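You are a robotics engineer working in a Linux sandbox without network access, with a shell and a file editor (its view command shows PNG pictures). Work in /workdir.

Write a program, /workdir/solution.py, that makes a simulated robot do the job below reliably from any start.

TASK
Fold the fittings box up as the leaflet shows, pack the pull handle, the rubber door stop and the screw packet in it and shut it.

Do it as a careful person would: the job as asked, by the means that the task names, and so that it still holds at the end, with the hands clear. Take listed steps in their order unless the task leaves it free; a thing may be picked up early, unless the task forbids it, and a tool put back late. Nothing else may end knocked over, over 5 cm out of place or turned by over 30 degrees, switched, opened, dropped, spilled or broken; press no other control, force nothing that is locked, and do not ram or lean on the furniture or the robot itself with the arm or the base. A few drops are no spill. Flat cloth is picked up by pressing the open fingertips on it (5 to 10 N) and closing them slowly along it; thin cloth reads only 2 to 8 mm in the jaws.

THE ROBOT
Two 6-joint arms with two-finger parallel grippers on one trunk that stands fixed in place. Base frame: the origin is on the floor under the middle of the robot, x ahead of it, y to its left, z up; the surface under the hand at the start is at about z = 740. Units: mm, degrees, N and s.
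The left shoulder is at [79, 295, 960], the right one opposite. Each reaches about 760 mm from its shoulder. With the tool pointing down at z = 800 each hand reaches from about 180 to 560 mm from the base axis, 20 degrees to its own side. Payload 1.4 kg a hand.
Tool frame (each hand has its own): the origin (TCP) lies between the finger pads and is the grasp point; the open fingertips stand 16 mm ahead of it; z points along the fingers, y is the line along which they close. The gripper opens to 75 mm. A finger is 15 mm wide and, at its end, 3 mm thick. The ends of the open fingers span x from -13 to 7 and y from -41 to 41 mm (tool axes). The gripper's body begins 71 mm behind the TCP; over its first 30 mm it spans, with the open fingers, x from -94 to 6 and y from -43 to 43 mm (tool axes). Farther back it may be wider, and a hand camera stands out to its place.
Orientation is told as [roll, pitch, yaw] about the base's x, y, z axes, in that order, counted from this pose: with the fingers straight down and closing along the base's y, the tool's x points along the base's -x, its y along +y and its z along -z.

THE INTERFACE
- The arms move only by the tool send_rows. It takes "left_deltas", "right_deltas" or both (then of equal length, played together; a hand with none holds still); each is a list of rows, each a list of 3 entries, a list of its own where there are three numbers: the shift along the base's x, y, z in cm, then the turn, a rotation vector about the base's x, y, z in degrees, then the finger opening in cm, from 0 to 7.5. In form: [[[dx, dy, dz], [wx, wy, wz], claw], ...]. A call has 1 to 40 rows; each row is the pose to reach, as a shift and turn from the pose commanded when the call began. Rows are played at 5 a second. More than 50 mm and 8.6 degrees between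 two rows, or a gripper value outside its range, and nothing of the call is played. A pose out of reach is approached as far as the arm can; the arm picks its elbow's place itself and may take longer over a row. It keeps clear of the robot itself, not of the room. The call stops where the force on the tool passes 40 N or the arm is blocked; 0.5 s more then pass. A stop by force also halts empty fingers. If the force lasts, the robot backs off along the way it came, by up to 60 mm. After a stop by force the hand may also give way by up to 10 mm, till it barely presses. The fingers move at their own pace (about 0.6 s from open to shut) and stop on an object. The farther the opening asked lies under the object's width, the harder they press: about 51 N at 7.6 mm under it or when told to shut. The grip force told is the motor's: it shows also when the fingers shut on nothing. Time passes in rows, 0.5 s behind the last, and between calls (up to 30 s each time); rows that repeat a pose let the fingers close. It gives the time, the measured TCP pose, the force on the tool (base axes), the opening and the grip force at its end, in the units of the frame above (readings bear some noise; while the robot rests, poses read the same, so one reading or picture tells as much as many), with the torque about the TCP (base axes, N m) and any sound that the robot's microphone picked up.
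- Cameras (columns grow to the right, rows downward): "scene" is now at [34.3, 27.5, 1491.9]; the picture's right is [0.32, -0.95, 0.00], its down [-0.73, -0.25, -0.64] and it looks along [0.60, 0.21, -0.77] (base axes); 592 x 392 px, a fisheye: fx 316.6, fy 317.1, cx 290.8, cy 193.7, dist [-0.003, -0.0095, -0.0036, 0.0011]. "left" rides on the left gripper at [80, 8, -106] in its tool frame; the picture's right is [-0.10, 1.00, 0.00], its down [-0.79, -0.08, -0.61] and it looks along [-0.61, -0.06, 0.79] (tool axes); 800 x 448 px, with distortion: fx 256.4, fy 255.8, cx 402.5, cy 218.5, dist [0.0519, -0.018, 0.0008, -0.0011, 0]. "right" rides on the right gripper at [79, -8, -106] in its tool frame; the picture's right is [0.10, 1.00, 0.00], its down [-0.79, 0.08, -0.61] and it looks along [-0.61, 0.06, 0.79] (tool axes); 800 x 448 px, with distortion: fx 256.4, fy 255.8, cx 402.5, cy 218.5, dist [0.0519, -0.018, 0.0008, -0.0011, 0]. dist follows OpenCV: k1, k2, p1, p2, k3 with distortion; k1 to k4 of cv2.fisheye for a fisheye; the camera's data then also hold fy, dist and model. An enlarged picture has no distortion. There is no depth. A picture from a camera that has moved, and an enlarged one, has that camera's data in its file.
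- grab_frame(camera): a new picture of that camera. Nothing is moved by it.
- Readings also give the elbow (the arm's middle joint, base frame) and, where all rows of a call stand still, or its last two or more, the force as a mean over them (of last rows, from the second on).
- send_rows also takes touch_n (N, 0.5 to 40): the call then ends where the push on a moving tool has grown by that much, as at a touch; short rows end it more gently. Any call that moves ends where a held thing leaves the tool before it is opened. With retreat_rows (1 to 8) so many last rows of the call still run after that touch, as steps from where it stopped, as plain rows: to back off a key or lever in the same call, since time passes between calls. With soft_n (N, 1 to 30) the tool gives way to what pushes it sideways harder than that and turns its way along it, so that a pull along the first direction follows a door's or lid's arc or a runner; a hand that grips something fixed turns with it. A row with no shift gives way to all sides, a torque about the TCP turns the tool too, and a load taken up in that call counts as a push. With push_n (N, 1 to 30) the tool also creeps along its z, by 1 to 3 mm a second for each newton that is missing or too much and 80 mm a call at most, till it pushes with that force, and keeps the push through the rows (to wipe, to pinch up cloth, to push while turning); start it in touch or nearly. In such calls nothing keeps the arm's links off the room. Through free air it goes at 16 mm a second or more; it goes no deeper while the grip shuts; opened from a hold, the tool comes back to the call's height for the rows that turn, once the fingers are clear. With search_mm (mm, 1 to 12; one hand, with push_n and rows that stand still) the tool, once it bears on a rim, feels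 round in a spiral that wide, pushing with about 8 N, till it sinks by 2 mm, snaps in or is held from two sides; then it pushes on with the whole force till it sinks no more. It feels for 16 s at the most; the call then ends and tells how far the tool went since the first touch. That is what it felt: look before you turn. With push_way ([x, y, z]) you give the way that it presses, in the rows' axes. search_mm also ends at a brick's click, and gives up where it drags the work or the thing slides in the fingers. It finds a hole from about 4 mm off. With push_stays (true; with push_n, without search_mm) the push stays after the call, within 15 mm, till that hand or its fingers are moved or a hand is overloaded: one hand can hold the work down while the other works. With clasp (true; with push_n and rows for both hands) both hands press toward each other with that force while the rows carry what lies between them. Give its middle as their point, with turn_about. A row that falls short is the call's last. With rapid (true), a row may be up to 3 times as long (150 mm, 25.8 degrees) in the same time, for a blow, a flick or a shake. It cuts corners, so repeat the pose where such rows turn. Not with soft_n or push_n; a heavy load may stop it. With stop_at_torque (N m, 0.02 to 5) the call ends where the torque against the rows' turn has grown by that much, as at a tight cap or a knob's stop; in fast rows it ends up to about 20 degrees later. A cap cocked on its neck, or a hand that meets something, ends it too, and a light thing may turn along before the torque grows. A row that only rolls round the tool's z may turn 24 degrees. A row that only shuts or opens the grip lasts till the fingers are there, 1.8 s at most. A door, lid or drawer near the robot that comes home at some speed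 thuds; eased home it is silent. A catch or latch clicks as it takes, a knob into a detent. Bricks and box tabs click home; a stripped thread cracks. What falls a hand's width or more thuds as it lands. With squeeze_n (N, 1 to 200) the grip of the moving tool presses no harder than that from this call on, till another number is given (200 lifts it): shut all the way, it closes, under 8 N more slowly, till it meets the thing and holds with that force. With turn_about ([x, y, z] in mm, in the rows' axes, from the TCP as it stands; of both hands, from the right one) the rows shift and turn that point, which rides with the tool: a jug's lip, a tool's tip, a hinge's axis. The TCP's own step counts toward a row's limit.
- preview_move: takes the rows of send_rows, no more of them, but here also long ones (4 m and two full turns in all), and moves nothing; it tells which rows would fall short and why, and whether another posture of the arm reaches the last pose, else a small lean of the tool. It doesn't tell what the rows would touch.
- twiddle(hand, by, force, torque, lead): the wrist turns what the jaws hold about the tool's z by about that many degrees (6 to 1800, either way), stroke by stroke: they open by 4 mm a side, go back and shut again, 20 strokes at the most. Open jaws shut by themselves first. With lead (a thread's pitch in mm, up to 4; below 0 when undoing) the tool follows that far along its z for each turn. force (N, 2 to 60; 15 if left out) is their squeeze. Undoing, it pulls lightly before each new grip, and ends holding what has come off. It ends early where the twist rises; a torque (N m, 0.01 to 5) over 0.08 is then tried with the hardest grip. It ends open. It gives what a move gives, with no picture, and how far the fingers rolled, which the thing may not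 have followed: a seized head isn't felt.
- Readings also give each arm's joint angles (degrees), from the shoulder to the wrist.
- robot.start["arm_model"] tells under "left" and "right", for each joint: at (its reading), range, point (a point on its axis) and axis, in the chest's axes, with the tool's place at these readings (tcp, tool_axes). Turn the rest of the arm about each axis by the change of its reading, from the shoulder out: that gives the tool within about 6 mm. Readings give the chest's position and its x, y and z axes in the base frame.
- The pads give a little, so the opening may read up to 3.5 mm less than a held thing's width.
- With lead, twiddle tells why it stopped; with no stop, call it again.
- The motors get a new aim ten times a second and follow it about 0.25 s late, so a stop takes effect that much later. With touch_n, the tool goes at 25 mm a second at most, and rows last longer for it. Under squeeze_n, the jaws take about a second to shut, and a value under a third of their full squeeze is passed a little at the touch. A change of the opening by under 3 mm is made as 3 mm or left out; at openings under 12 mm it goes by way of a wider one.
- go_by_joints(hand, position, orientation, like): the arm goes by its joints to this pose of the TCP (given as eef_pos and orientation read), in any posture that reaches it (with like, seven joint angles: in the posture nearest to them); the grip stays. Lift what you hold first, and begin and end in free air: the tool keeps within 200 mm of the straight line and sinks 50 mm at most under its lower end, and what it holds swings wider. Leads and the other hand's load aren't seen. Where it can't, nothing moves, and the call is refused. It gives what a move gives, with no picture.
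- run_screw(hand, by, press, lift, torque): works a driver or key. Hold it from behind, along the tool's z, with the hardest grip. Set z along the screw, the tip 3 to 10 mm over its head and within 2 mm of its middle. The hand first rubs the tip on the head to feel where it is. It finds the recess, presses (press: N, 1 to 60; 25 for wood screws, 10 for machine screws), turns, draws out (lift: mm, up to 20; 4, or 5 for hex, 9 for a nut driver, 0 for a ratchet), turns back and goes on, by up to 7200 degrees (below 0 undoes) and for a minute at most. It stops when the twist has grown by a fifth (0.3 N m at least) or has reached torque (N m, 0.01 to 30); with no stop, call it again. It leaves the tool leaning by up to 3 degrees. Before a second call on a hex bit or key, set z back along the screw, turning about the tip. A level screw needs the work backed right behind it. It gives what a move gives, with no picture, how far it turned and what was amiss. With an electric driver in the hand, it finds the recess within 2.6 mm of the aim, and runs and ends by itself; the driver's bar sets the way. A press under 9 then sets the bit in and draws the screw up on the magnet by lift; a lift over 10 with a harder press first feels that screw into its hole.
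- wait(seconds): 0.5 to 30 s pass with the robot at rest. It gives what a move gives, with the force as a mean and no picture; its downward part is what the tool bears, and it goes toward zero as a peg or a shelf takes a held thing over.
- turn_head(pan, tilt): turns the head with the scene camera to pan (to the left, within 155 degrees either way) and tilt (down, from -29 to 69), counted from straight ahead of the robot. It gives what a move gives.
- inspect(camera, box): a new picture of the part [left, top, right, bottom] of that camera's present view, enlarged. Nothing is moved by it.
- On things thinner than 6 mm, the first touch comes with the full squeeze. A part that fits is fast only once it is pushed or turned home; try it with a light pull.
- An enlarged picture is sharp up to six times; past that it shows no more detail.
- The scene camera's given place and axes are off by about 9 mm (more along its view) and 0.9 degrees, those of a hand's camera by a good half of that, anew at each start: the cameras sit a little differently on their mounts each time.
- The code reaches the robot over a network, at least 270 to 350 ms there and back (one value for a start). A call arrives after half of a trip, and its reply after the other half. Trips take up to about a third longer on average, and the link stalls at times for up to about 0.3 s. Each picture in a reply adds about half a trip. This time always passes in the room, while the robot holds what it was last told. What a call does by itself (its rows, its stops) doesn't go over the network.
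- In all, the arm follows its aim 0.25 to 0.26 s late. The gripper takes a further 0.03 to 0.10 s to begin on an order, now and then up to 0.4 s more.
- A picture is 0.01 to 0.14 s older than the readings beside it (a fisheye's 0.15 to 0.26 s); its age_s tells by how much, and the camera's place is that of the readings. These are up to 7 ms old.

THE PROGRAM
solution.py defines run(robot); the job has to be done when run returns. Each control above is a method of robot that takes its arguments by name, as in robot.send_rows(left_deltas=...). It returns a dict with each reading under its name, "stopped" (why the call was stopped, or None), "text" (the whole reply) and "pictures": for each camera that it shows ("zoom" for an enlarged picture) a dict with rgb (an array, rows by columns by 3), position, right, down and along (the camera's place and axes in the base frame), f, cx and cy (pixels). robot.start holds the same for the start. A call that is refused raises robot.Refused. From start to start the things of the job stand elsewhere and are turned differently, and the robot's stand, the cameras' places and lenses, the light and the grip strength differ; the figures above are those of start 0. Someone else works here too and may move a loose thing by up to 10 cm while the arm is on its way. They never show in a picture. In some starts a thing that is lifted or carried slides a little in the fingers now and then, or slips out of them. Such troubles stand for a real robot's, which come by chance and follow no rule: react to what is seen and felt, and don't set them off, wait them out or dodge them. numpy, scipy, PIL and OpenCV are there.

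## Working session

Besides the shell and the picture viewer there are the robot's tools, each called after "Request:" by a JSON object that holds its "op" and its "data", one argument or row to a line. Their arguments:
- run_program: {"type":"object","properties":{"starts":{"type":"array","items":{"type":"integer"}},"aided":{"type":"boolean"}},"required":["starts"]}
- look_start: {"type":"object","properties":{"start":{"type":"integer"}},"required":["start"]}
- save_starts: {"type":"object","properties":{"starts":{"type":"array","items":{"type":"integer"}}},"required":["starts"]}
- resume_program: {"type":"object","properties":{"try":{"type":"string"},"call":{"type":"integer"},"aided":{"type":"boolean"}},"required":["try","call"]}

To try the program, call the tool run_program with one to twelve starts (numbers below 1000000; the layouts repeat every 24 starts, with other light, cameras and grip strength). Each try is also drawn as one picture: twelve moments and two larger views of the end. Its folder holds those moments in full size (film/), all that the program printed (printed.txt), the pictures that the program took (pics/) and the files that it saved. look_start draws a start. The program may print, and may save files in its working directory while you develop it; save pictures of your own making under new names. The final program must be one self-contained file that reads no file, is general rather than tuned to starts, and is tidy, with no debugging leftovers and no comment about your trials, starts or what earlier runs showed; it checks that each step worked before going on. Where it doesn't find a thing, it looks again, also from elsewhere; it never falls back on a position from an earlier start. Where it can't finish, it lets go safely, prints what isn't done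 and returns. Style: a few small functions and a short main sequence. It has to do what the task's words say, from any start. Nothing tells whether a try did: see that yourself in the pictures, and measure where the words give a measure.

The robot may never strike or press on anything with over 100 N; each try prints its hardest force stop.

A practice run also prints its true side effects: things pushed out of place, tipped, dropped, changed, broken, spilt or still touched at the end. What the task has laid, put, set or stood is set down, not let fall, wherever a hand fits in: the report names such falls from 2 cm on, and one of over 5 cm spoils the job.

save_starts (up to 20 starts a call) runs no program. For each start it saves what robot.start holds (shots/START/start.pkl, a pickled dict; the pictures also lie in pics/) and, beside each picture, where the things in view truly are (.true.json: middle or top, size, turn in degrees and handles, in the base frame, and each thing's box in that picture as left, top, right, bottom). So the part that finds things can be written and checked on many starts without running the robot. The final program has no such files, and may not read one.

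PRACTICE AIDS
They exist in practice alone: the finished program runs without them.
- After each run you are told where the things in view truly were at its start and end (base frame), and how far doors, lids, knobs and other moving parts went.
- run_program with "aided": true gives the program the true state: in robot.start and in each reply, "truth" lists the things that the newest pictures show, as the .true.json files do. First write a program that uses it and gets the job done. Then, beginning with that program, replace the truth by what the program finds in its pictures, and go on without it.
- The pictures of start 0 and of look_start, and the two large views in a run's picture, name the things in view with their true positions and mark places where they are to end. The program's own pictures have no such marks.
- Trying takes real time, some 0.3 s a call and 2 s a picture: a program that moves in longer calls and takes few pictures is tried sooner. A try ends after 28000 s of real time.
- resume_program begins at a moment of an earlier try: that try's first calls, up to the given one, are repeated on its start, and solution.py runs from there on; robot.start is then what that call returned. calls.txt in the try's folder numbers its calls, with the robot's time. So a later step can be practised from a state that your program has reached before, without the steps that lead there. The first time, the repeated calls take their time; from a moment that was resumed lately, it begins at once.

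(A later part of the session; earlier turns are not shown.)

```bash
cd /workdir && cat src/a_model.py src/c_rig.py
```

```text
"""Folds the fittings box, packs the pull handle, the door stop and the screw packet in it and shuts it.

The flat blank, whose shape is known, serves to calibrate the arms and cameras. Then one hand pins the card while the
other folds it, and the head's camera checks each fold. Units: mm, degrees, N."""
import re
from collections import namedtuple
from copy import deepcopy
from itertools import product

import cv2
import numpy as np
from scipy.ndimage import map_coordinates
from scipy.spatial import KDTree
from scipy.spatial.distance import cdist
from scipy.spatial.transform import Rotation

TABLE = 740.0
X, Y, Z = np.eye(3)


class Failed(Exception):
    """A step could not be done."""


def turn(vector):
    """Rotation matrix of a rotation vector in degrees."""
    return cv2.Rodrigues(np.radians(np.asarray(vector, float)))[0]


def turn_of(matrix):
    return Rotation.from_matrix(matrix).as_rotvec(degrees=True)


def unit(vectors):
    return vectors / (np.linalg.norm(vectors, axis=-1, keepdims=True) + 1e-9)


# ---------------------------------------------------------------- the arms

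SIDE = {"left": 1, "right": -1}
DOWN = np.diag([-1.0, 1.0, -1.0])
TIP = np.array([3.0, 0.0, 16.0])
LINKS = np.array([[21, 0, 0], [0, 0, 264], [-60, 0, 245], [0.9, 0, 73.6], [0, 0, 0], [44, 0, 166.6]])
AXES = np.array([Z, Y, Y, Y, X, Z])
MASS = np.array([0, 1.47, 0.98, 0.47, 0.2, 0.8])
STIFFNESS = np.array([80, 80, 80, 10, 10, 10.0])
FRICTION = np.array([0.45, 0.48, 0.45, 1.17, 1.1, 1.0])


def shoulder(hand):
    return np.array([60, 300 * SIDE[hand], 960.0])


def chain(hand, q):
    """The joints' places (the TCP last), their axes, and the tool's axes."""
    frame, points, axes = np.eye(3), [shoulder(hand)], []
    for angle, axis, link in zip(q, AXES, LINKS):
        frame = frame @ turn(axis * angle)
        axes.append(frame @ axis)
        points.append(points[-1] + frame @ link)
    return np.array(points), np.array(axes), frame


def tool_pose(hand, q):
    points, _, frame = chain(hand, q)
    return points[-1], frame


def joint_angles(hand, tcp, frame):
    wrist = tcp - frame @ LINKS[5] - shoulder(hand)
    swing = np.degrees(np.arctan2(wrist[1], wrist[0]))
    back = turn(-swing * Z)
    pitch, yaw, roll = Rotation.from_matrix(back @ frame).as_euler("YXZ", degrees=True)
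    pitch %= 360
    x, _, z = back @ wrist - LINKS[0] - turn(pitch * Y) @ LINKS[3]
    upper, fore, span = LINKS[1, 2], np.linalg.norm(LINKS[2]), np.hypot(x, z)
    bend = np.arccos(np.clip((span**2 - upper**2 - fore**2) / (2 * upper * fore), -1, 0.994))
    lift = np.degrees(np.arctan2(x, z) - np.arctan2(fore * np.sin(bend), upper + fore * np.cos(bend)))
    elbow = np.degrees(bend + np.arctan2(-LINKS[2, 0], LINKS[2, 2]))
    return np.array([swing, lift, elbow, pitch - lift - elbow, yaw, roll])


def levers(hand, q, point):
    """Metres that a point on the tool goes per radian of each joint."""
    points, axes, _ = chain(hand, q)
    return np.cross(axes, point - points[:-1]) / 1000


def weight_torques(hand, q):
    points, axes, _ = chain(hand, q)
    middles = (points[:-1] + points[1:]) / 2
    moments = [MASS[i:] @ (middles[i:] - points[i]) for i in range(6)]
    return (np.cross(moments, -0.00981 * Z) * axes).sum(1)


def bulk(hand, q):
    """Middles and radii of balls that cover the gripper, its camera and the wrist."""
    points, axes, frame = chain(hand, q)
    on_tool = points[-1] + [[-80, -48, -80], [-80, 48, -80], [-80, 0, -75], [80, 0, -115], [0, 0, -45]] @ frame.T
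    return np.r_[on_tool, [points[4] - 65 * axes[4], points[4], points[3]]], np.array([27, 27, 27, 25, 60, 35, 55, 65])


def read_joints(reply, hand):
    frame = Rotation.from_euler("xyz", reply[hand + "_orientation"], degrees=True).as_matrix() @ DOWN
    return joint_angles(hand, np.array(reply[hand + "_eef_pos"]), frame)


# ---------------------------------------------------------------- the blank
# Box axes: u across the blank, away from the robot; v along it, toward the lid; z up from the table.

CARD = 3.0


def whole(*half):
    return list(half) + [(-u, v) for u, v in half[::-1]]


# name: (parent, a point on its crease, the way from the crease into the panel, outline)
# The base and the back wall have no parent: the crease between them lies on the table, and both rise from there.
PANELS = {
    "base": (None, (0, 76.5), -Y, whole((101.5, -76.5), (101.5, 76.5))),
    "front": ("base", (0, -76.5), -Y, whole((103, -125.7), (103, -76.5))),
    "top": ("front", (0, -125.7), -Y, whole((99, -132.6), (99, -125.7))),
    "inner": ("top", (0, -132.6), -Y,
              whole((38, -178), (39, -181), (71, -181), (72, -178), (96.5, -178), (99, -132.6))),
    "back": (None, (0, 76.5), Y, whole((103, 76.5), (103, 125.6))),
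    "lid": ("back", (0, 125.6), Y, whole((97.5, 125.6), (97.5, 268.5))),
    "flap": ("lid", (0, 268.5), Y, whole((92, 268.5), (81, 310))),
}
for _name, _s in (("far", 1), ("near", -1)):
    for _part, _parent, (_u, _v), _way, _outline in (
        (" side", "base", (101.5, 0), _s * X, [(101.5, -73.3), (150.5, -73.3), (150.5, 73.3), (101.5, 73.3)]),
        (" front ear", _name + " side", (126, -73.3), -Y,
         [(104, -73.3), (104, -131), (138, -131), (147.5, -113), (147.5, -73.3)]),
        (" back ear", _name + " side", (126, 73.3), Y,
         [(104, 73.3), (149, 73.3), (149, 111), (139, 131), (104, 131)]),
        (" wing", "lid", (96.9, 212), _s * X,
         [(96.9, 133), (105, 134), (117, 143), (129, 159), (138, 178), (138, 247.5), (96.9, 262.5)]),
    ):
        PANELS[_name + _part] = (_parent, (_s * _u, _v), _way, [(_s * u, v) for u, v in _outline[::_s]])
CREASES = list(PANELS)


def fold(angles):
    """For each panel, the turn and shift that take it from the flat blank to the folded box."""
    placed = {}
    for name, (parent, crease, way, _) in PANELS.items():
        frame, shift = placed[parent] if parent else (np.eye(3), np.zeros(3))
        pivot = np.array([*crease, CARD / 2])
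        bent = frame @ turn(np.cross(way, Z) * angles.get(name, 0))
        placed[name] = (bent, shift + (frame - bent) @ pivot)
    return placed


def on_panel(name, flat, angles):
    """Where a point of the flat blank lies at these folds, and its panel's axes."""
    frame, shift = fold(angles)[name]
    return frame @ flat + shift, frame


def on_panels(placed, flat, numbers):
    frames, shifts = (np.array(a)[numbers] for a in zip(*placed.values()))
    return np.einsum("nij,nj->ni", frames, flat) + shifts


def hangs_on(name, names):
    return name is not None and (name in names or hangs_on(PANELS[name][0], names))


def rim_points(spacing=6):
    """Points along the panels' outlines: the panel's number, the point, the way out, and if it is off the crease."""
    rim = []
    for number, (_, _, way, outline) in enumerate(PANELS.values()):
        corners = np.c_[outline, np.full(len(outline), CARD / 2)]
        for a, b in zip(corners, np.roll(corners, -1, 0)):
            count, out = int(np.linalg.norm(b - a) / spacing), unit(np.cross(b - a, Z))
            rim += [(number, a + (b - a) * (k + 0.5) / count, out, out @ way > -0.99) for k in range(count)]
    return [np.array(column) for column in zip(*rim)]


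RIM_PANEL, RIM_POINT, RIM_OUT, RIM_FREE = rim_points()


def rim_of(names):
    return np.array([hangs_on(name, names) for name in PANELS])[RIM_PANEL]


def within(outline, points):
    a = np.array(outline, float)[:, None] - points[:, :2]
    b = np.roll(a, -1, 0)
    crossed = (a[..., 1] > 0) != (b[..., 1] > 0)
    ahead = (a[..., 0] * b[..., 1] > a[..., 1] * b[..., 0]) == (b[..., 1] > 0)
    return (crossed & ahead).sum(0) % 2 == 1


def panel_seen(placed, eye, points, before=-np.inf):
    """The number of the panel that the eye sees toward each point, at least so far before it, or -1."""
    nearest, seen = 1 - before / np.linalg.norm(points - eye, axis=1), np.full(len(points), -1)
    for number, (name, (frame, shift)) in enumerate(placed.items()):
        start, rays = (eye - shift) @ frame, (points - eye) @ frame
        depth = (CARD / 2 - start[2]) / (rays[:, 2] + 1e-9)
        hit = (depth > 0) & (depth < nearest) & within(PANELS[name][3], start + rays * depth[:, None])
        nearest[hit], seen[hit] = depth[hit], number
    return seen


# ---------------------------------------------------------------- the things

def block(length, width, *heights):
    return np.array(list(product((-length / 2, length / 2), (-width / 2, width / 2), heights)))


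def rings(*sizes):
    return np.array([turn(angle * Z) @ (radius, 0, height) for radius, height in sizes for angle in range(0, 360, 30)])


HANDLE, STOP, PACKET = "pull handle", "rubber door stop", "screw packet"
PLACES_IN_BOX = {HANDLE: (0, 40), STOP: (-53, -15), PACKET: (24, -15)}
ANY_WAY = dict.fromkeys(range(0, 180, 15), 38)
# odds: what a match counts; grips: the width in the jaws for each heading of the hand; parts: solids that show
# more (1) or less (-1) of the thing's colour than what is round them; score and place: how well and where it was seen
Thing = namedtuple("Thing", "name odds size grips parts score place", defaults=(0, None))
WAYS_TO_LIE = [
    Thing(HANDLE, 1, (112, 16, 21), {0: 16}, [(block(112, 16, 21), 1)]),
    *(Thing(HANDLE, 1.15, (112, 21, 16), {0: 12},
            [(block(112, 6, 13, 16), 1)] + [(block(16, 21, 16) + (end, side, 0), 1) for end in (48, -48)])
      for side in (8, -8)),
    Thing(STOP, 1, (38, 38, 20), ANY_WAY, [(rings((19, 0), (19, 13), (13, 20)), 1), (rings((5.5, 21)), -1)]),
    Thing(STOP, 0.92, (38, 38, 20), ANY_WAY, [(rings((13, 0), (19, 7), (19, 20)), 1)]),
    Thing(STOP, 0.9, (38, 20, 38), {90: 38}, [(rings((19, -8), (19, 8))[:, (0, 2, 1)] + 19 * Z, 1)]),
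    Thing(PACKET, 1, (60, 40, 20), {0: 40, 90: 60}, [(block(60, 40, 0, 20), 1)]),
    Thing(PACKET, 0.9, (60, 20, 40), {0: 20}, [(block(60, 20, 0, 40), 1)]),
    Thing(PACKET, 0.9, (40, 20, 60), {90: 40}, [(block(40, 20, 0, 60), 1)]),
]
DRIVER = Thing("screwdriver", 1, (42, 42, 226), {}, [(block(42, 42, 120, 226), 1)])


def on_end(thing):
    return thing.size[2] >= thing.size[0]


def laid_at(place, points):
    """Points of a thing in the base frame, when it lies on the table at this x, y and heading."""
    return points @ turn(place[2] * Z).T + (*place[:2], TABLE)


def girth(thing, margin=0):
    """Points round a thing, so far outside it."""
    length, width, _ = thing.size
    return laid_at(thing.place, np.concatenate([rings((width / 2 + margin, 10)) + end * (length - width) * X
                                                for end in (-0.5, 0, 0.5)]))


# ---------------------------------------------------------------- moving

AT, HEAD, LEAN, GAP, PAD, FORCE = slice(0, 3), 3, slice(4, 6), 6, 7, slice(8, 11)
WORK_X = 393
NOWHERE = 1e4 * Y


def key(at=None, head=None, lean=None, gap=None, pad=None, force=(0, 0, 0)):
    """A waypoint in box axes; what is left out stays as it is.

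    at: the place of the fingertips' middle, or of the point that lies pad mm from it along the tool's y;
    head: the heading of the hand's camera side; lean: degrees that the fingers point toward u and v;
    force: what the fingertip is to press with."""
    values = np.full(11, np.nan)
    for index, value in ((AT, at), (HEAD, head), (LEAN, lean), (GAP, gap), (PAD, pad), (FORCE, force)):
        if value is not None:
            values[index] = value
    return values


def attitude(head, lean):
    return turn([lean[1], -lean[0], 0]) @ turn((head - 180) * Z) @ DOWN


def head_and_lean(frame):
    lean = unit(frame[:2, 2]) * np.degrees(np.arccos(np.clip(-frame[2, 2], -1, 1)))
    side = turn([-lean[1], lean[0], 0]) @ frame[:, 0]
    return np.degrees(np.arctan2(side[1], side[0])) % 360, lean


def pace(ways, speed):
    """Rows along waypoints (waypoint, hand, value) that start, round corners and end gently."""
    legs = (np.diff(ways, axis=0) * [1, 1, 1, 3.5, 5, 5, 0.3, 1, 2, 2, 2])
    marks = np.r_[0, np.cumsum(np.linalg.norm(legs, axis=2).max(1) + 0.01)]
    bends = np.linalg.norm(np.diff(unit(legs.reshape(len(legs), -1)), axis=0), axis=1)
    allowed = np.r_[4, 6 / (bends + 0.01), 1]
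    gone = [0]
    while gone[-1] < marks[-1] or len(gone) % 10 != 1:
        limit = np.sqrt(allowed**2 + np.where(marks > gone[-1], 14, 28) * abs(marks - gone[-1])).min()
        gone.append(gone[-1] + min(speed, limit) / 10)
    rows = np.apply_along_axis(lambda values: np.interp(gone[10::10], marks, values), 0, ways)
    rows[..., GAP] = ways[np.minimum(np.searchsorted(marks, gone[10::10]), len(ways) - 1), :, GAP]
    return rows


def allowed(hand, q):
    """The nearest angles that keep within the joints' ranges and ahead of the trunk."""
    tcp, frame = tool_pose(hand, q)
    short = max(228 - tcp[0], 172 - tcp[0] - 85 * frame[0, 0])
    if short > 0 and tcp[2] < TABLE + 90:
        lever = levers(hand, q, tcp + frame @ TIP) @ X
        q = q + np.degrees(lever / STIFFNESS * short / 1000 / (lever**2 @ (1 / STIFFNESS)))
    return np.clip(q, [-150, -90, 17, -86, -86, -116], [150, 110, 170, 86, 86, 116])


class Rig:
    """The robot, moved in box axes with its friction, softness and reading errors made up for."""

    def __init__(self, robot):
        self.robot, self.reply, self.belief = robot, robot.start, Belief((0, 0, 0), 1)
        self.overview, self.driver, self.adrift, self.laid = None, NOWHERE, set(), set()
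        self.work_x, self.free_to, self.clicked = WORK_X, np.inf, False
        self.command = {hand: read_joints(self.reply, hand) for hand in SIDE}
        self.aim = dict(self.command)
        self.ways = {hand: np.zeros(6) for hand in SIDE}
        self.last = {hand: key(gap=self.reply[hand + "_finger_gap"], pad=0) for hand in SIDE}

    def as_key(self, hand, q, gap, pad):
        origin, axes = self.belief.frame()
        tcp, frame = tool_pose(hand, q + self.belief.joint_error(hand, q, self.ways[hand]))
        frame = axes.T @ frame * [1, self.belief.mirror, 1]
        at = (tcp - origin) @ axes + frame @ (TIP + pad * Y)
        return key(at, *head_and_lean(frame), gap, pad, self.last[hand][FORCE])

    def base_key(self, point, frame, gap=None):
        """A waypoint that is given in the base frame."""
        frame = self.belief.frame()[1].T @ frame * [1, self.belief.mirror, 1]
        return key(self.belief.to_box(point), *head_and_lean(frame), gap, 0)

    def hands(self):
        """The hand on the side of the front wall, and the one on the side of the lid."""
        return ("right", "left")[::self.belief.mirror]

    def angle(self, name):
        return self.belief.angles()[name]

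    def pinning(self):
        return [hand for hand in SIDE if self.last[hand][FORCE].any()]

    def gap(self, hand):
        return self.reply[hand + "_finger_gap"]

    def where(self, hand, pad=None):
        """Where the fingertip has got to."""
        pad = self.last[hand][PAD] if pad is None else pad
        return self.as_key(hand, read_joints(self.reply, hand), self.gap(hand), pad)[AT]

    def berth(self, hand, q, margin):
        """The shift that keeps an arm so far from the screwdriver."""
        (middles, radii), (_, width, height) = bulk(hand, q), DRIVER.size
        away = middles - laid_at(self.driver, np.minimum(middles[:, 2:] - TABLE, height - width / 4) * Z)
        lack = np.maximum(0, radii + width / 2 + margin - np.linalg.norm(away, axis=1))
        return unit(lack @ unit(away)) * lack.max()

    def motor_aim(self, hand, row):
        """The motor angles of a row, and how much more they need to press with its force."""
        origin, axes = self.belief.frame()
        frame, point = axes @ attitude(row[HEAD], row[LEAN]), origin + axes @ row[AT]
        tcp, frame = point - frame @ (TIP + row[PAD] * Y), frame * [1, self.belief.mirror, 1]
        q = joint_angles(hand, tcp + self.berth(hand, joint_angles(hand, tcp, frame), 22), frame)
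        lever = levers(hand, q, point)
        press = lever @ axes @ row[FORCE] / STIFFNESS
        press /= max(1, np.linalg.norm(press @ lever) / 0.128)
        return q - self.belief.joint_error(hand, q, self.ways[hand]), np.degrees(press)

    def move(self, ways, speed=40, hold=0, **options):
        """Takes each hand of ways through its waypoints, all in step."""
        count, tracks = max(map(len, ways.values())), []
        for hand, keys in ways.items():
            pad = self.last[hand][PAD] if np.isnan(keys[0][PAD]) else keys[0][PAD]
            track = [self.as_key(hand, self.aim[hand], self.last[hand][GAP], pad)]
            for waypoint in keys + keys[-1:] * (count - len(keys)):
                track.append(np.where(np.isnan(waypoint), track[-1], waypoint))
            tracks.append(track)
            self.aim[hand] = read_joints(self.reply, hand)
        rows = []
        for row in pace(np.swapaxes(tracks, 0, 1), speed):
            rows.append({})
            for hand, values in zip(ways, row):
                q, press = self.motor_aim(hand, values)
                self.ways[hand] = np.clip(self.ways[hand] + (q - self.aim[hand]) / 0.1, -1, 1)
                self.aim[hand], self.last[hand] = q, values
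                load = weight_torques(hand, q)
                drag = (FRICTION + 0.14 * abs(load)) * self.ways[hand] - 0.033 * load
                rows[-1][hand] = np.r_[allowed(hand, q + press + drag), values[GAP]]
        self.play(rows + rows[-1:] * hold, options)
        for hand in self.adrift & set(ways) - set(self.pinning()):
            if self.last[hand][AT][2] > 44:
                self.settle(hand)

    def delta(self, hand, start, row):
        (p0, frame0), (p1, frame1) = tool_pose(hand, start), tool_pose(hand, row)
        return [list((p1 - p0) / 10), list(turn_of(frame1 @ frame0.T)), float(np.clip(row[6] / 10, 0, 7.5))]

    def play(self, rows, options):
        fine = [{hand: np.r_[self.command[hand], row[6]] for hand, row in rows[0].items()}]
        for row in rows:
            before = fine[-1]
            steps = [self.delta(hand, before[hand], row[hand]) for hand in row]
            count = 1 + int(max(max(np.linalg.norm(s[0]) / 4.7, np.linalg.norm(s[1]) / 8.2) for s in steps))
            fine += [{hand: before[hand] + (row[hand] - before[hand]) * (k + 1) / count for hand in row}
                     for k in range(count)]
        batch = fine[1:41]
        deltas = {hand + "_deltas": [self.delta(hand, self.command[hand], row[hand]) for row in batch] for hand in batch[0]}
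        self.reply = self.robot.send_rows(**deltas, **options)
        self.clicked |= "click" in self.reply["text"]
        cut = re.search(r"(stopped in|out of reach.*?) row (\d+)(.*)", self.reply["text"])
        played = int(cut[2]) if cut else len(batch)
        self.command.update({hand: row[:6] for hand, row in fine[played].items()})
        rest = self.after_cut(cut[3], fine[played], fine[played + 1:]) if cut else fine[played + 1:]
        if rest:
            self.play(rest, {})

    def after_cut(self, why, moved, rest):
        """Takes in that a call ended early; gives the rows to go on with, in which a pinning hand presses again."""
        self.adrift.update(SIDE)
        if not re.search(r"held thing left|short by [0-2]\.\d mm", why):
            rest = []
            for hand in moved:
                self.aim[hand], self.last[hand][FORCE] = read_joints(self.reply, hand), 0
                self.command[hand] = self.aim[hand]
        if "now the measured" in why:
            pins = {hand: np.r_[self.command[hand], self.last[hand][GAP]] for hand in self.pinning()}
            self.command = {hand: read_joints(self.reply, hand) for hand in SIDE}
            rest = [{**pins, **row} for row in rest or [{}] if pins or row]
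        return rest

    def settle(self, hand):
        """After a call that was cut short, makes the robot's commanded pose the one that is reckoned with here."""
        tcp, frame = tool_pose(hand, self.command[hand])
        angles = Rotation.from_matrix(frame @ DOWN).as_euler("xyz", degrees=True)
        try:
            self.reply = self.robot.go_by_joints(hand=hand, position=tcp.tolist(), orientation=angles.tolist())
            self.adrift.discard(hand)
        except self.robot.Refused:
            pass

    def grasp(self, hand, squeeze):
        """Shuts the fingers, and waits till they press."""
        self.move({hand: [key(gap=0)]}, hold=7, squeeze_n=squeeze)
        for _ in range(6):
            if self.reply[hand + "_gripper_force"] < squeeze / 2:
                self.reply = self.robot.wait(seconds=0.5)

    def insist(self, hand, way, most):
        """Pushes harder along way, up to most newtons, till the fingertip gets to its last waypoint."""
        for _ in range(4):
            goal, force = self.last[hand][AT], self.last[hand][FORCE]
            short = (goal - self.where(hand)) @ way
            if short < 3 or force @ way >= most:
                break
            self.move({hand: [key(goal, force=force + way * np.clip(short / 3, 1, 3))]}, 16)

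    def shoot(self, name, middle=None, half=None):
        """A picture and what is known of the arms with it; the scene's may be enlarged round a spot on the table."""
        if middle is None:
            shot = self.robot.grab_frame(camera=name)["pictures"][name]
        else:
            corners = [[middle[0] + a, middle[1] + b, TABLE] for a in (-half, 0, half) for b in (-half, 0, half)]
            pixels = np.clip(project(self.overview, corners), 0, self.overview["rgb"].shape[1::-1])
            box = [int(value) for value in (*pixels.min(0), *pixels.max(0))]
            shot = self.robot.inspect(camera=name, box=box)["pictures"]["zoom"]
        return dict(shot, name=name, axes=np.array([shot[k] for k in ("right", "down", "along")]),
                    joints={hand: (read_joints(self.reply, hand), self.ways[hand]) for hand in SIDE},
                    gaps={hand: self.gap(hand) for hand in SIDE}, **tones(shot["rgb"]))
```

```bash
cd /workdir && cat src/d_look.py src/e_things.py
```

```text
# ---------------------------------------------------------------- finding the box

UPRIGHT = attitude(180, (0, 0))
# Place, heading and lean of the front hand and of the lid hand, from where their cameras look at the blank.
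VIEWS = [(((-20, -130, 90), 265, (0, 5)), ((-20, 250, 90), 95, (0, -5))),
         (((-110, -50, 70), 180, (-10, 25)), ((-110, 190, 70), 180, (-10, -25))),
         (((20, -70, 55), 285, (-15, 0)), ((20, 230, 55), 75, (-15, 0))),
         (((-70, -110, 70), 240, (25, -10)), ((-70, 240, 70), 120, (25, 10))),
         (((-100, -60, 45), 135, (0, 0)), ((-80, 240, 45), 225, (0, 0))),
         (((-30, -200, 120), 250, (0, 15)), ((-30, 330, 120), 110, (0, -15)))]
OPEN = [{"back": back, "lid": lid} for back in range(0, 91, 3) for lid in range(-9, min(back + 12, 82), 3)]


def rock(rig, hand, name, v, press):
    """Rocks the box on its back crease, by a fingertip at v, till the base or the back wall lies on the table."""
    other, angle, at = "back" if name == "base" else "base", rig.angle(name), rig.where(hand)
    path = [on_panel(name, [-15, v, CARD], {name: share * angle})[0] for share in (1, 0.5, 0)]
    rig.move({hand: [key(), key([*at[:2], max(55, at[2])]), key(path[0] + 55 * Z, 180, (0, 28), 0, 0), key(path[0] + 12 * Z)]})
    rig.move({hand: [key(spot) for spot in path] + [key(force=-press * Z)]}, 8)
    rig.belief.set_folds({name: 0, other: angle, "lid": 0})


def withdraw(rig, hand, *further):
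    """Eases off and lifts a hand clear of the box; the one that has rocked it onto its back first sets it down."""
    front, back = rig.hands()
    if hand == front and rig.angle("base") > 8:
        withdraw(rig, back, key((0, 345, 130), lean=(0, 0), gap=0, pad=0))
        rock(rig, front, "base", 20, 3)
    at = rig.where(hand)
    rig.move({hand: [key(at + 3 * Z), key([*at[:2], max(90, at[2] + 10)]), *further]})


def make_way(rig, hand):
    """Takes a hand to its end of the box, out of the head's view of it."""
    withdraw(rig, hand, key((0, -205 if hand == rig.hands()[0] else 335, 115), lean=(0, 0)))


def within_reach(rig, hand, point, frame=UPRIGHT, gap=None):
    """A waypoint in the base frame, with the fingers pointing outward as far as the arm needs to get there."""
    out = unit((point - shoulder(hand)) * (1, 1, 0))
    for lean in range(0, 40, 2):
        leaning = turn(np.cross(out, Z) * lean) @ frame
        q = joint_angles(hand, point - leaning @ TIP, leaning)
        if q[2] > 30 and q[3] < 83:
            break
    return rig.base_key(point, leaning, gap)


def above_shoulder(rig, hand, out=300):
    return within_reach(rig, hand, np.array([310 - out / 5, out * SIDE[hand], TABLE + 250]))


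def hands_aside(rig):
    ways = {}
    for hand in SIDE:
        if rig.where(hand)[2] < 80:
            withdraw(rig, hand)
        if np.linalg.norm(rig.where(hand, 0) - above_shoulder(rig, hand, 470)[AT]) > 40:
            ways[hand] = [above_shoulder(rig, hand), above_shoulder(rig, hand, 470)]
    if ways:
        rig.move(ways)


def box_picture(rig):
    return rig.shoot("scene", rig.belief.to_base((0, 65, 0)), 280)


def fit_box(rig, unsure=()):
    """Places the box by a new picture, which is given back if the box was found in it."""
    belief, shot, fits = rig.belief, dict(box_picture(rig), unsure=unsure), []
    index, before = belief.part["place"], belief.get("place")

    def fit_from(start, reaches):
        belief.reset(index, start, (15, 15, 4))
        fits.append((belief.update([shot], reaches), list(belief.get("place"))))

    fit_from(before, (24, 12, 6, 3))
    fit_from(before, (7, 4, 3))
    if max(fits)[0] < 0.8:
        fit_from(belief.search_box(shot, before[2] + np.arange(-40, 41, 4))[1], (12, 6, 3))
    share, place = max(fits)
    belief.reset(index, place if share > 0.55 else before, (15, 15, 4))
    return shot if share > 0.55 and belief.update([shot], (3,)) else None


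def find_box(rig):
    """Finds the flat blank, and on which side its lid lies."""
    hands_aside(rig)
    for pan in (0, 20, -20):
        rig.robot.turn_head(pan=pan, tilt=62)
        rig.overview = rig.shoot("scene")
        score, place, mirror = max((*Belief((0, 0, 0), m).search_box(rig.overview, range(-90, 90, 5)), m) for m in (1, -1))
        rig.belief = Belief(place, mirror, rig.belief.search_brink(rig.overview))
        if score > 0.3 and fit_box(rig):
            return
    raise Failed("the box was not found")


def find_driver(rig):
    """Finds the screwdriver of the job next to this one, which stands on its block as high as the wrists."""
    spots = np.array(list(product(range(350, 700, 75), range(-675, 700, 75), [TABLE])))
    best = max(rig.belief.search_things(rig.overview, spots, [DRIVER]), key=lambda match: match.score)
    rig.driver = best.place if best.score > 0.25 else NOWHERE


def viewpoint(rig, hand, at, head, lean):
    point = np.clip(rig.belief.to_base(at), (270, -310, 0), (440, 310, np.inf))
    out = (point - shoulder(hand)) * (1, 1, 0)
    point -= unit(out) * max(0, np.linalg.norm(out) - 410)
    return key(rig.belief.to_box(point), head - rig.belief.get("place")[2] * rig.belief.mirror, lean, 75, 0)


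def fit_views(belief, views):
    """The shares of the outline that are found in the hands' views, and the belief fitted to them.

    A fit that its first view leads astray is begun anew from the next view."""
    fits = []
    for first in range(len(views)):
        fitted = deepcopy(belief)
        shares = [fitted.update(shots, (40, 24, 12, 6, 3) if k < 2 else (16, 8, 4, 3))
                  for k, shots in enumerate(views[first:] + views[:first])]
        fits.append((shares, fitted))
        if np.mean(shares) > 0.86:
            break
    return max(fits, key=lambda fit: sum(fit[0]))


def calibrate(rig):
    """Learns the errors of the arms and cameras from pictures of the blank, whose shape is known."""
    find_box(rig)
    find_driver(rig)
    views = []
    rig.move({hand: [above_shoulder(rig, hand)] for hand in SIDE})
    for poses in VIEWS:
        rig.move({hand: [viewpoint(rig, hand, *pose)] for hand, pose in zip(rig.hands(), poses)}, hold=1)
        views.append([rig.shoot(hand) for hand in SIDE])
    hands_aside(rig)
    for shots in zip(*views):
        rig.belief.learn_mount(shots)
    shares, rig.belief = fit_views(rig.belief, views[::-1])
    rig.belief.fix_robot()
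    before = rig.belief.get("place")
    if min(shares) < 0.5 or not fit_box(rig) or abs(rig.belief.get("place") - before).max() > 2:
        raise Failed("the pictures of the blank do not agree")
    find_driver(rig)


def look(rig, *choices):
    """Finds the box again; takes from each list of folds the one that the picture bears out best."""
    if rig.angle("back") > 8 and not choices:
        choices = [OPEN]
    belief, unsure = rig.belief, [name for folds in choices for name in folds[0]]
    shot, pinned = fit_box(rig, unsure), rig.pinning()
    if not shot:
        hands_aside(rig)
        place = belief.search_box(rig.shoot("scene"), range(-60, 61, 4))[1]
        belief.reset(belief.part["place"], place, 1)
        shot = fit_box(rig, unsure)
    if not shot:
        raise Failed("the box is not to be seen in the shape it should have")
    for folds in choices:
        belief.set_folds(max(folds, key=lambda angles: belief.evidence(shot, angles)))
    if pinned and (not rig.pinning() or out_of_place(rig) > 2):
        raise Failed("the box did not stay where it was pinned")
    return shot


def work_place(rig):
    """Where the box is folded: both hands reach its base, and one its lid, with room left beside the screwdriver."""
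    room = np.sign(rig.driver[1]) * np.interp(abs(rig.driver[1]), (420, 490), (25, 0))
    return np.array([rig.work_x, -85 * rig.belief.mirror - room, 0])


def out_of_place(rig):
    return abs((rig.belief.get("place") - work_place(rig)) / (10, 13, 4)).max()


def slide_box(rig, goal):
    """Draws the box to a place by two fingertips: one on the base and one on the flat lid, or else both on the base."""
    for hand in rig.pinning():
        withdraw(rig, hand)
    belief, lowering, drawing, lifting = rig.belief, {}, {}, {}
    spread = rig.angle("back") >= 8 and not rig.laid
    spots, gap, press = ((-10,), 75, -12 * Z) if spread else ((-45,) if rig.laid else (-45, 195), 0, -6 * Z)

    def over(place, height):
        point = laid_at(place, np.array([u, v * belief.mirror, CARD + height]))
        return within_reach(rig, hand, point, turn(spread * place[2] * Z) @ UPRIGHT, gap)

    for hand, v in zip(rig.hands(), spots):
        u = np.clip(370 - belief.to_base((0, v, 0))[0], -65, 35)
        start, end = over(belief.get("place"), 0), over(goal, 0)
        end[FORCE] = (5 if spread else 4) * unit(end[AT] - start[AT]) + press
        lowering[hand] = [over(belief.get("place"), height) for height in (110, 20)]
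        drawing[hand] = [start, key(force=press), key(force=end[FORCE]), end]
        lifting[hand] = [key(force=press), over(goal, 90)]
    rig.move({hand: [above_shoulder(rig, hand)] + keys for hand, keys in lowering.items()})
    rig.move(drawing, 10)
    rig.move(lifting)
    hands_aside(rig)
    look(rig)


# ---------------------------------------------------------------- the things to be packed

Grip = namedtuple("Grip", "cost hand point frame pitch opening thing")
PACKING_PITCH = 12
SEEN = 0.5
BLANK_ROOM = whole((105, -185), (155, -135), (155, 135), (142, 250), (88, 314))
WORK_ROOM = whole((55, -230), (55, -190), (105, -190), (135, -140), (600, -140), (600, 315), (45, 315), (45, 350))


class Table:
    """A plan of the table: how far each spot is from what lies or stands there, and from the room the box needs."""

    def __init__(self, rig):
        belief, self.step = rig.belief, 4
        rgb, self.places = belief.plan(rig.shoot("scene"), (420, 0), 640, self.step, 0)
        on_the_way = [(self.places.reshape(-1, 3) - (x, y, 0)) @ turn(yaw * Z) * (1, belief.mirror, 1)
                      for x, y, yaw in np.linspace(belief.get("place"), work_place(rig), 8)]
        covered = [within(BLANK_ROOM, points) for points in on_the_way] + [within(WORK_ROOM, on_the_way[-1])]
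        covered = np.reshape(covered, (-1, *rgb.shape[:2]))
        off_box = self.step * distance_from(covered[0])
        self.free = bare_table(rgb, (off_box > 15) & (off_box < 50) & (self.places[..., 0] > 230)) | (off_box < 25)
        self.apart = self.step * distance_from(covered.any(0))
        self.short_of_table = self.places[..., 0] < belief.brink + 30
        rim = belief.rim(RIM_POINT)
        self.walls = belief.to_base(rim[rim[:, 2] > 10])

    def read(self, field, points):
        return sample(field, (np.asarray(points)[:, :2] - self.places[0, 0, :2])[:, ::-1] / self.step)

    def room(self, thing, also_free=False):
        """How far each spot is from anything but this thing."""
        own = np.linalg.norm(self.places[..., :2] - thing.place[:2], axis=2) < max(thing.size) / 2 + 28
        return self.step * distance_from(~(self.free | own | also_free))

    def trust(self, thing):
        """1 if table or box lies round most of a thing that is seen, down to a half if none does."""
        return min(1, 0.5 + 0.8 * self.read(self.free.astype(float), girth(thing, 28)).mean())

    def free_to(self):
        """The x up to which nothing stands behind the box's work place."""
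        x, y, _ = self.places[~self.free].T
        return x[(x > WORK_X + 100) & (abs(y) < 200)].min(initial=np.inf)

    def in_the_way(self, thing):
        return self.read(self.apart, girth(thing)).min() < 6

    def clear_height(self, start, end):
        """The height at which the fingertips pass the box between two points."""
        near = cdist(self.walls[:, :2], np.linspace(start[:2], end[:2], 20)).min(1) < 120
        return self.walls[near, 2].max(initial=TABLE + 30) + 55

    def spare_spot(self, grip):
        """A free spot beside the box's room, where the same hand takes the thing easily."""
        hand, length, width = grip.hand, max(grip.thing.size), grip.thing.size[1]
        apart = cv2.erode(self.apart, np.ones(((length - width) // self.step + 1, 1))) - width / 2
        reach = np.linalg.norm((self.places - shoulder(hand))[..., :2], axis=2)
        cost = (20 * np.maximum(0, 18 - apart) + 5 * np.maximum(0, abs(reach - 365) - 125)
                + 5 * np.maximum(0, abs(self.places[..., 1] - 290 * SIDE[hand]) - 130)
                + 5 * np.maximum(0, 280 + 2 * landing_pitch(grip) - self.places[..., 0])
                + 0.1 * np.linalg.norm(self.places[..., :2] - (400, 280 * SIDE[hand]), axis=2)
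                - np.interp(self.room(grip.thing) - length / 2, (-60, 10, 80), (-300, 0, 40)))
        return self.places.reshape(-1, 3)[cost.argmin()]


def find_things(rig, table, missed):
    """Where and how the things lie; the hands' cameras look for what the head does not see."""
    found = {thing.name: thing for thing in WAYS_TO_LIE}
    for camera, side in (("scene", 1), ("scene", -1), *SIDE.items()):
        if camera == "scene":
            shot = rig.shoot(camera, (490, 270 * side), 340)
        elif any(thing.score < SEEN for thing in found.values()):
            rig.move({camera: [within_reach(rig, camera, np.array([420, 250 * side, TABLE + 250]), gap=75)]}, hold=1)
            shot = rig.shoot(camera)
            hands_aside(rig)
        else:
            break
        spots = np.array(list(product(range(230, 800, 100), side * np.arange(50, 560, 100), [TABLE])))
        for thing in rig.belief.search_things(shot, spots, WAYS_TO_LIE):
            misses = sum(miss.name == thing.name and np.hypot(*(miss.place - thing.place)[:2]) < 25 for miss in missed)
            score = thing.score * table.trust(thing) * 0.9**misses
            if score > found[thing.name].score:
                found[thing.name] = thing._replace(score=score)
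    for thing in found.values():
        if thing.score < SEEN:
            raise Failed(f"the {thing.name} was not found")
    return list(found.values())


def hand_parts(opening):
    """Where the hand's body, camera, wrist and fingers lie from the fingertips, and the room that each wants."""
    parts = np.array([[-90, 0, -90, 60], [90, 0, -125, 70], [65, 0, -185, 85]]
                     + [[0, side * (opening / 2 + 2 + back / 4), -back, 12] for side in (-1, 1) for back in (0, 18, 35)])
    return parts[:, :3], parts[:, 3]


def grips_on(thing):
    """The ways for either hand near it to take a thing; upright, square and narrow ones cost least."""
    hands = [hand for hand, side in SIDE.items() if thing.place[1] * side > -60]
    for hand, (across, width), side, skew, pitch, roll in product(
            hands, thing.grips.items(), (0, 180), (0, -10, 10, -20, 20),
            (PACKING_PITCH, 0, 20, 28, 36, 43, 50), (0, -10, 10, -20, 20, -28, 28)):
        head, slant = thing.place[2] + across + side + skew, abs(np.sin(np.radians(roll)))
        if width * slant < 8 and width + abs(skew) / 2 <= 65 and abs(head % 360 - 180) <= 130:
            ahead = -turn(head * Z) @ X
            frame = turn(roll * ahead) @ attitude(head, pitch * ahead)
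            point = np.array([*thing.place[:2], TABLE + 2 + (width / 2 + 15) * slant])
            point += 6 * frame[:, 2] * (1, 1, 0) - ahead * max(0, pitch - 40)
            cost = abs(pitch - PACKING_PITCH) + 2 * abs(roll) + 1.5 * abs(skew) + 1.5 * max(0, width - 40)
            yield Grip(cost, hand, point, frame, pitch, min(75, width + abs(skew) / 2 + 30), thing)


def plan_grips(rig, table, thing, things):
    """Grips on a thing, the best first: within the joints' ranges and clear of the box and of other things."""
    room, grips = table.room(thing, table.short_of_table), []
    solids = KDTree(np.concatenate([table.walls] + [girth(other) for other in things if other is not thing]))
    for grip in grips_on(thing):
        q = joint_angles(grip.hand, grip.point - grip.frame @ TIP, grip.frame)
        beyond = np.maximum(0, [3 * (24 - q[2]), *(abs(q[3:]) - (82, 82, 105))]).sum()
        beyond += abs(allowed(grip.hand, q) - q).sum()
        parts, wanted = hand_parts(grip.opening)
        parts = grip.point + parts @ grip.frame.T
        lowness = np.interp(parts[:, 2] - TABLE, (50, 110, 200), (1.25, 0.25, 0.1))
        crowding = (np.maximum(0, wanted - table.read(room, parts)) @ lowness
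                    + 150 * np.maximum(0, 1 - solids.query(parts)[0] / wanted).sum()
                    + 3 * np.linalg.norm(rig.berth(grip.hand, q, 50)))
        strain = abs(q[5]) / 20 + 1.5 * max(0, 48 - q[2]) + 30 * beyond
        grips.append(grip._replace(cost=grip.cost + strain + crowding))
    return sorted(grips, key=lambda grip: grip.cost)


def holds(rig, hand):
    return rig.gap(hand) > 1.5


def clear_of_body(rig, grip):
    """If the arm gets to a grip without meeting the robot, with some room to spare."""
    inward = unit((shoulder(grip.hand) - grip.point) * (1, 1, 0))
    q = joint_angles(grip.hand, grip.point + 8 * inward - 6 * Z - grip.frame @ TIP, grip.frame)
    rows = [rig.delta(grip.hand, rig.command[grip.hand], np.r_[allowed(grip.hand, q), 75])]
    return "would meet" not in rig.robot.preview_move(**{grip.hand + "_deltas": rows})["text"]


def raised(rig, hand, point, frame, height):
    return within_reach(rig, hand, np.array([*point[:2], max(point[2], height)]), frame)


def pick_up(rig, table, grips):
    """Takes a thing, if the hand's camera still sees it there on the way down; gives the grip, or None."""
    grip = next((grip for grip in grips[:60] if clear_of_body(rig, grip)), grips[0])
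    hand, thing, ahead, shift = grip.hand, grip.thing, grip.frame[:, 2], np.zeros(3)
    over = grip.point - (35 + thing.size[2]) * ahead + 25 * Z
    high = raised(rig, hand, over, grip.frame, table.clear_height(over, shoulder(hand)))
    hover = within_reach(rig, hand, over, grip.frame)
    rig.move({hand: [above_shoulder(rig, hand), key(gap=75), high, hover]}, hold=1)
    for back in (15 + thing.size[2], 0):
        score, shift = rig.belief.check_thing(rig.shoot(hand), thing, shift)
        if score < 0.8 * SEEN:
            rig.move({hand: [hover, high]})
            return None
        rig.move({hand: [rig.base_key(grip.point + shift - back * ahead, grip.frame, grip.opening)]}, 18, hold=1)
    rig.grasp(hand, 15)
    rig.move({hand: [hover, high]}, 20)
    return grip if holds(rig, hand) else None


def set_down(rig, table, grip, point, frame):
    """Carries a thing to over a point, lowers it there and lets go; tells if it stayed in the fingers so long."""
    hand, start = grip.hand, rig.belief.to_base(rig.where(grip.hand))
    height, near = table.clear_height(start, point), within_reach(rig, hand, point + 55 * Z, frame)
    rig.move({hand: [raised(rig, hand, start, grip.frame, height), raised(rig, hand, point, frame, height)]}, 30)
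    if holds(rig, hand):
        rig.move({hand: [near, within_reach(rig, hand, point, frame)]}, 18, hold=2)
    held = holds(rig, hand)
    if held:
        rig.move({hand: [key(gap=min(75, rig.gap(hand) + 16))]}, hold=2)
    rig.move({hand: [near] * held + [raised(rig, hand, point, frame, table.clear_height(point, shoulder(hand)))]}, 30)
    return held


def landing_pitch(grip):
    """The pitch at which a thing is put down beside the box; one that stood on end is tipped till it lies."""
    if on_end(grip.thing):
        return grip.pitch + (32 if grip.pitch < 20 else -32)
    return min(grip.pitch, 10 + grip.pitch / 2)


def move_aside(rig, table, grip):
    set_down(rig, table, grip, table.spare_spot(grip) + Z, attitude(180, (landing_pitch(grip), 0)))


def picked_up(rig, wanted):
    """Picks up the wanted things, the far ones last, till a new look shows none."""
    missed = []
    for _ in range(10):
        hands_aside(rig)
        look(rig)
        table = Table(rig)
        things = find_things(rig, table, missed)
        choices = [plan_grips(rig, table, thing, things) for thing in things if wanted(table, thing)]
        if not choices:
            return
        grips = min(choices, key=lambda grips: max(20, grips[0].pitch))
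        rig.laid.discard(grips[0].thing.name)
        grip = pick_up(rig, table, grips)
        if grip:
            yield table, grip
        else:
            missed.append(grips[0].thing)
    raise Failed(f"the {grips[0].thing.name} could not be brought to its place")


def clear_table(rig):
    """Moves things that lie in the box's room to within easy reach beside it."""
    for table, grip in picked_up(rig, Table.in_the_way):
        move_aside(rig, table, grip)
    rig.free_to = Table(rig).free_to()


def place_box(rig, edge=0):
    """Draws the box to its work place, or so much nearer that a finger has room beyond the edge at this u.

    A second draw aims past the place by what the box lagged behind the fingers."""
    rig.work_x = np.clip(rig.free_to - edge - 5, WORK_X - 38, WORK_X)
    goal = work_place(rig)
    for lag in (0, 0.7, 0.7, 1, 1):
        if out_of_place(rig) > 1:
            slide_box(rig, goal + lag * np.clip(goal - rig.belief.get("place"), (-20, -20, -5), (20, 20, 5)))
    if out_of_place(rig) > 1:
        raise Failed("the box could not be drawn into reach")


def packed(rig, thing):
    """If a thing was laid in the box and lies there, clear of where the flap and the wings come down."""
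    return thing.name in rig.laid and (abs(rig.belief.to_box(girth(thing))[:, :2] - (0, 10)) < (86, 64)).all()


def pack(rig):
    """Lays the things in the box; one that has to be taken at a slant is first put down within easy reach."""
    for table, grip in picked_up(rig, lambda _, thing: on_end(thing) or not packed(rig, thing)):
        frame = turn(rig.belief.get("place")[2] * Z) @ attitude(180, ((grip.pitch + 3 * PACKING_PITCH) / 4, 0))
        if grip.pitch > 20 or on_end(grip.thing):
            move_aside(rig, table, grip)
        elif set_down(rig, table, grip, rig.belief.to_base((*PLACES_IN_BOX[grip.thing.name], CARD + 1)), frame):
            rig.laid.add(grip.thing.name)
```

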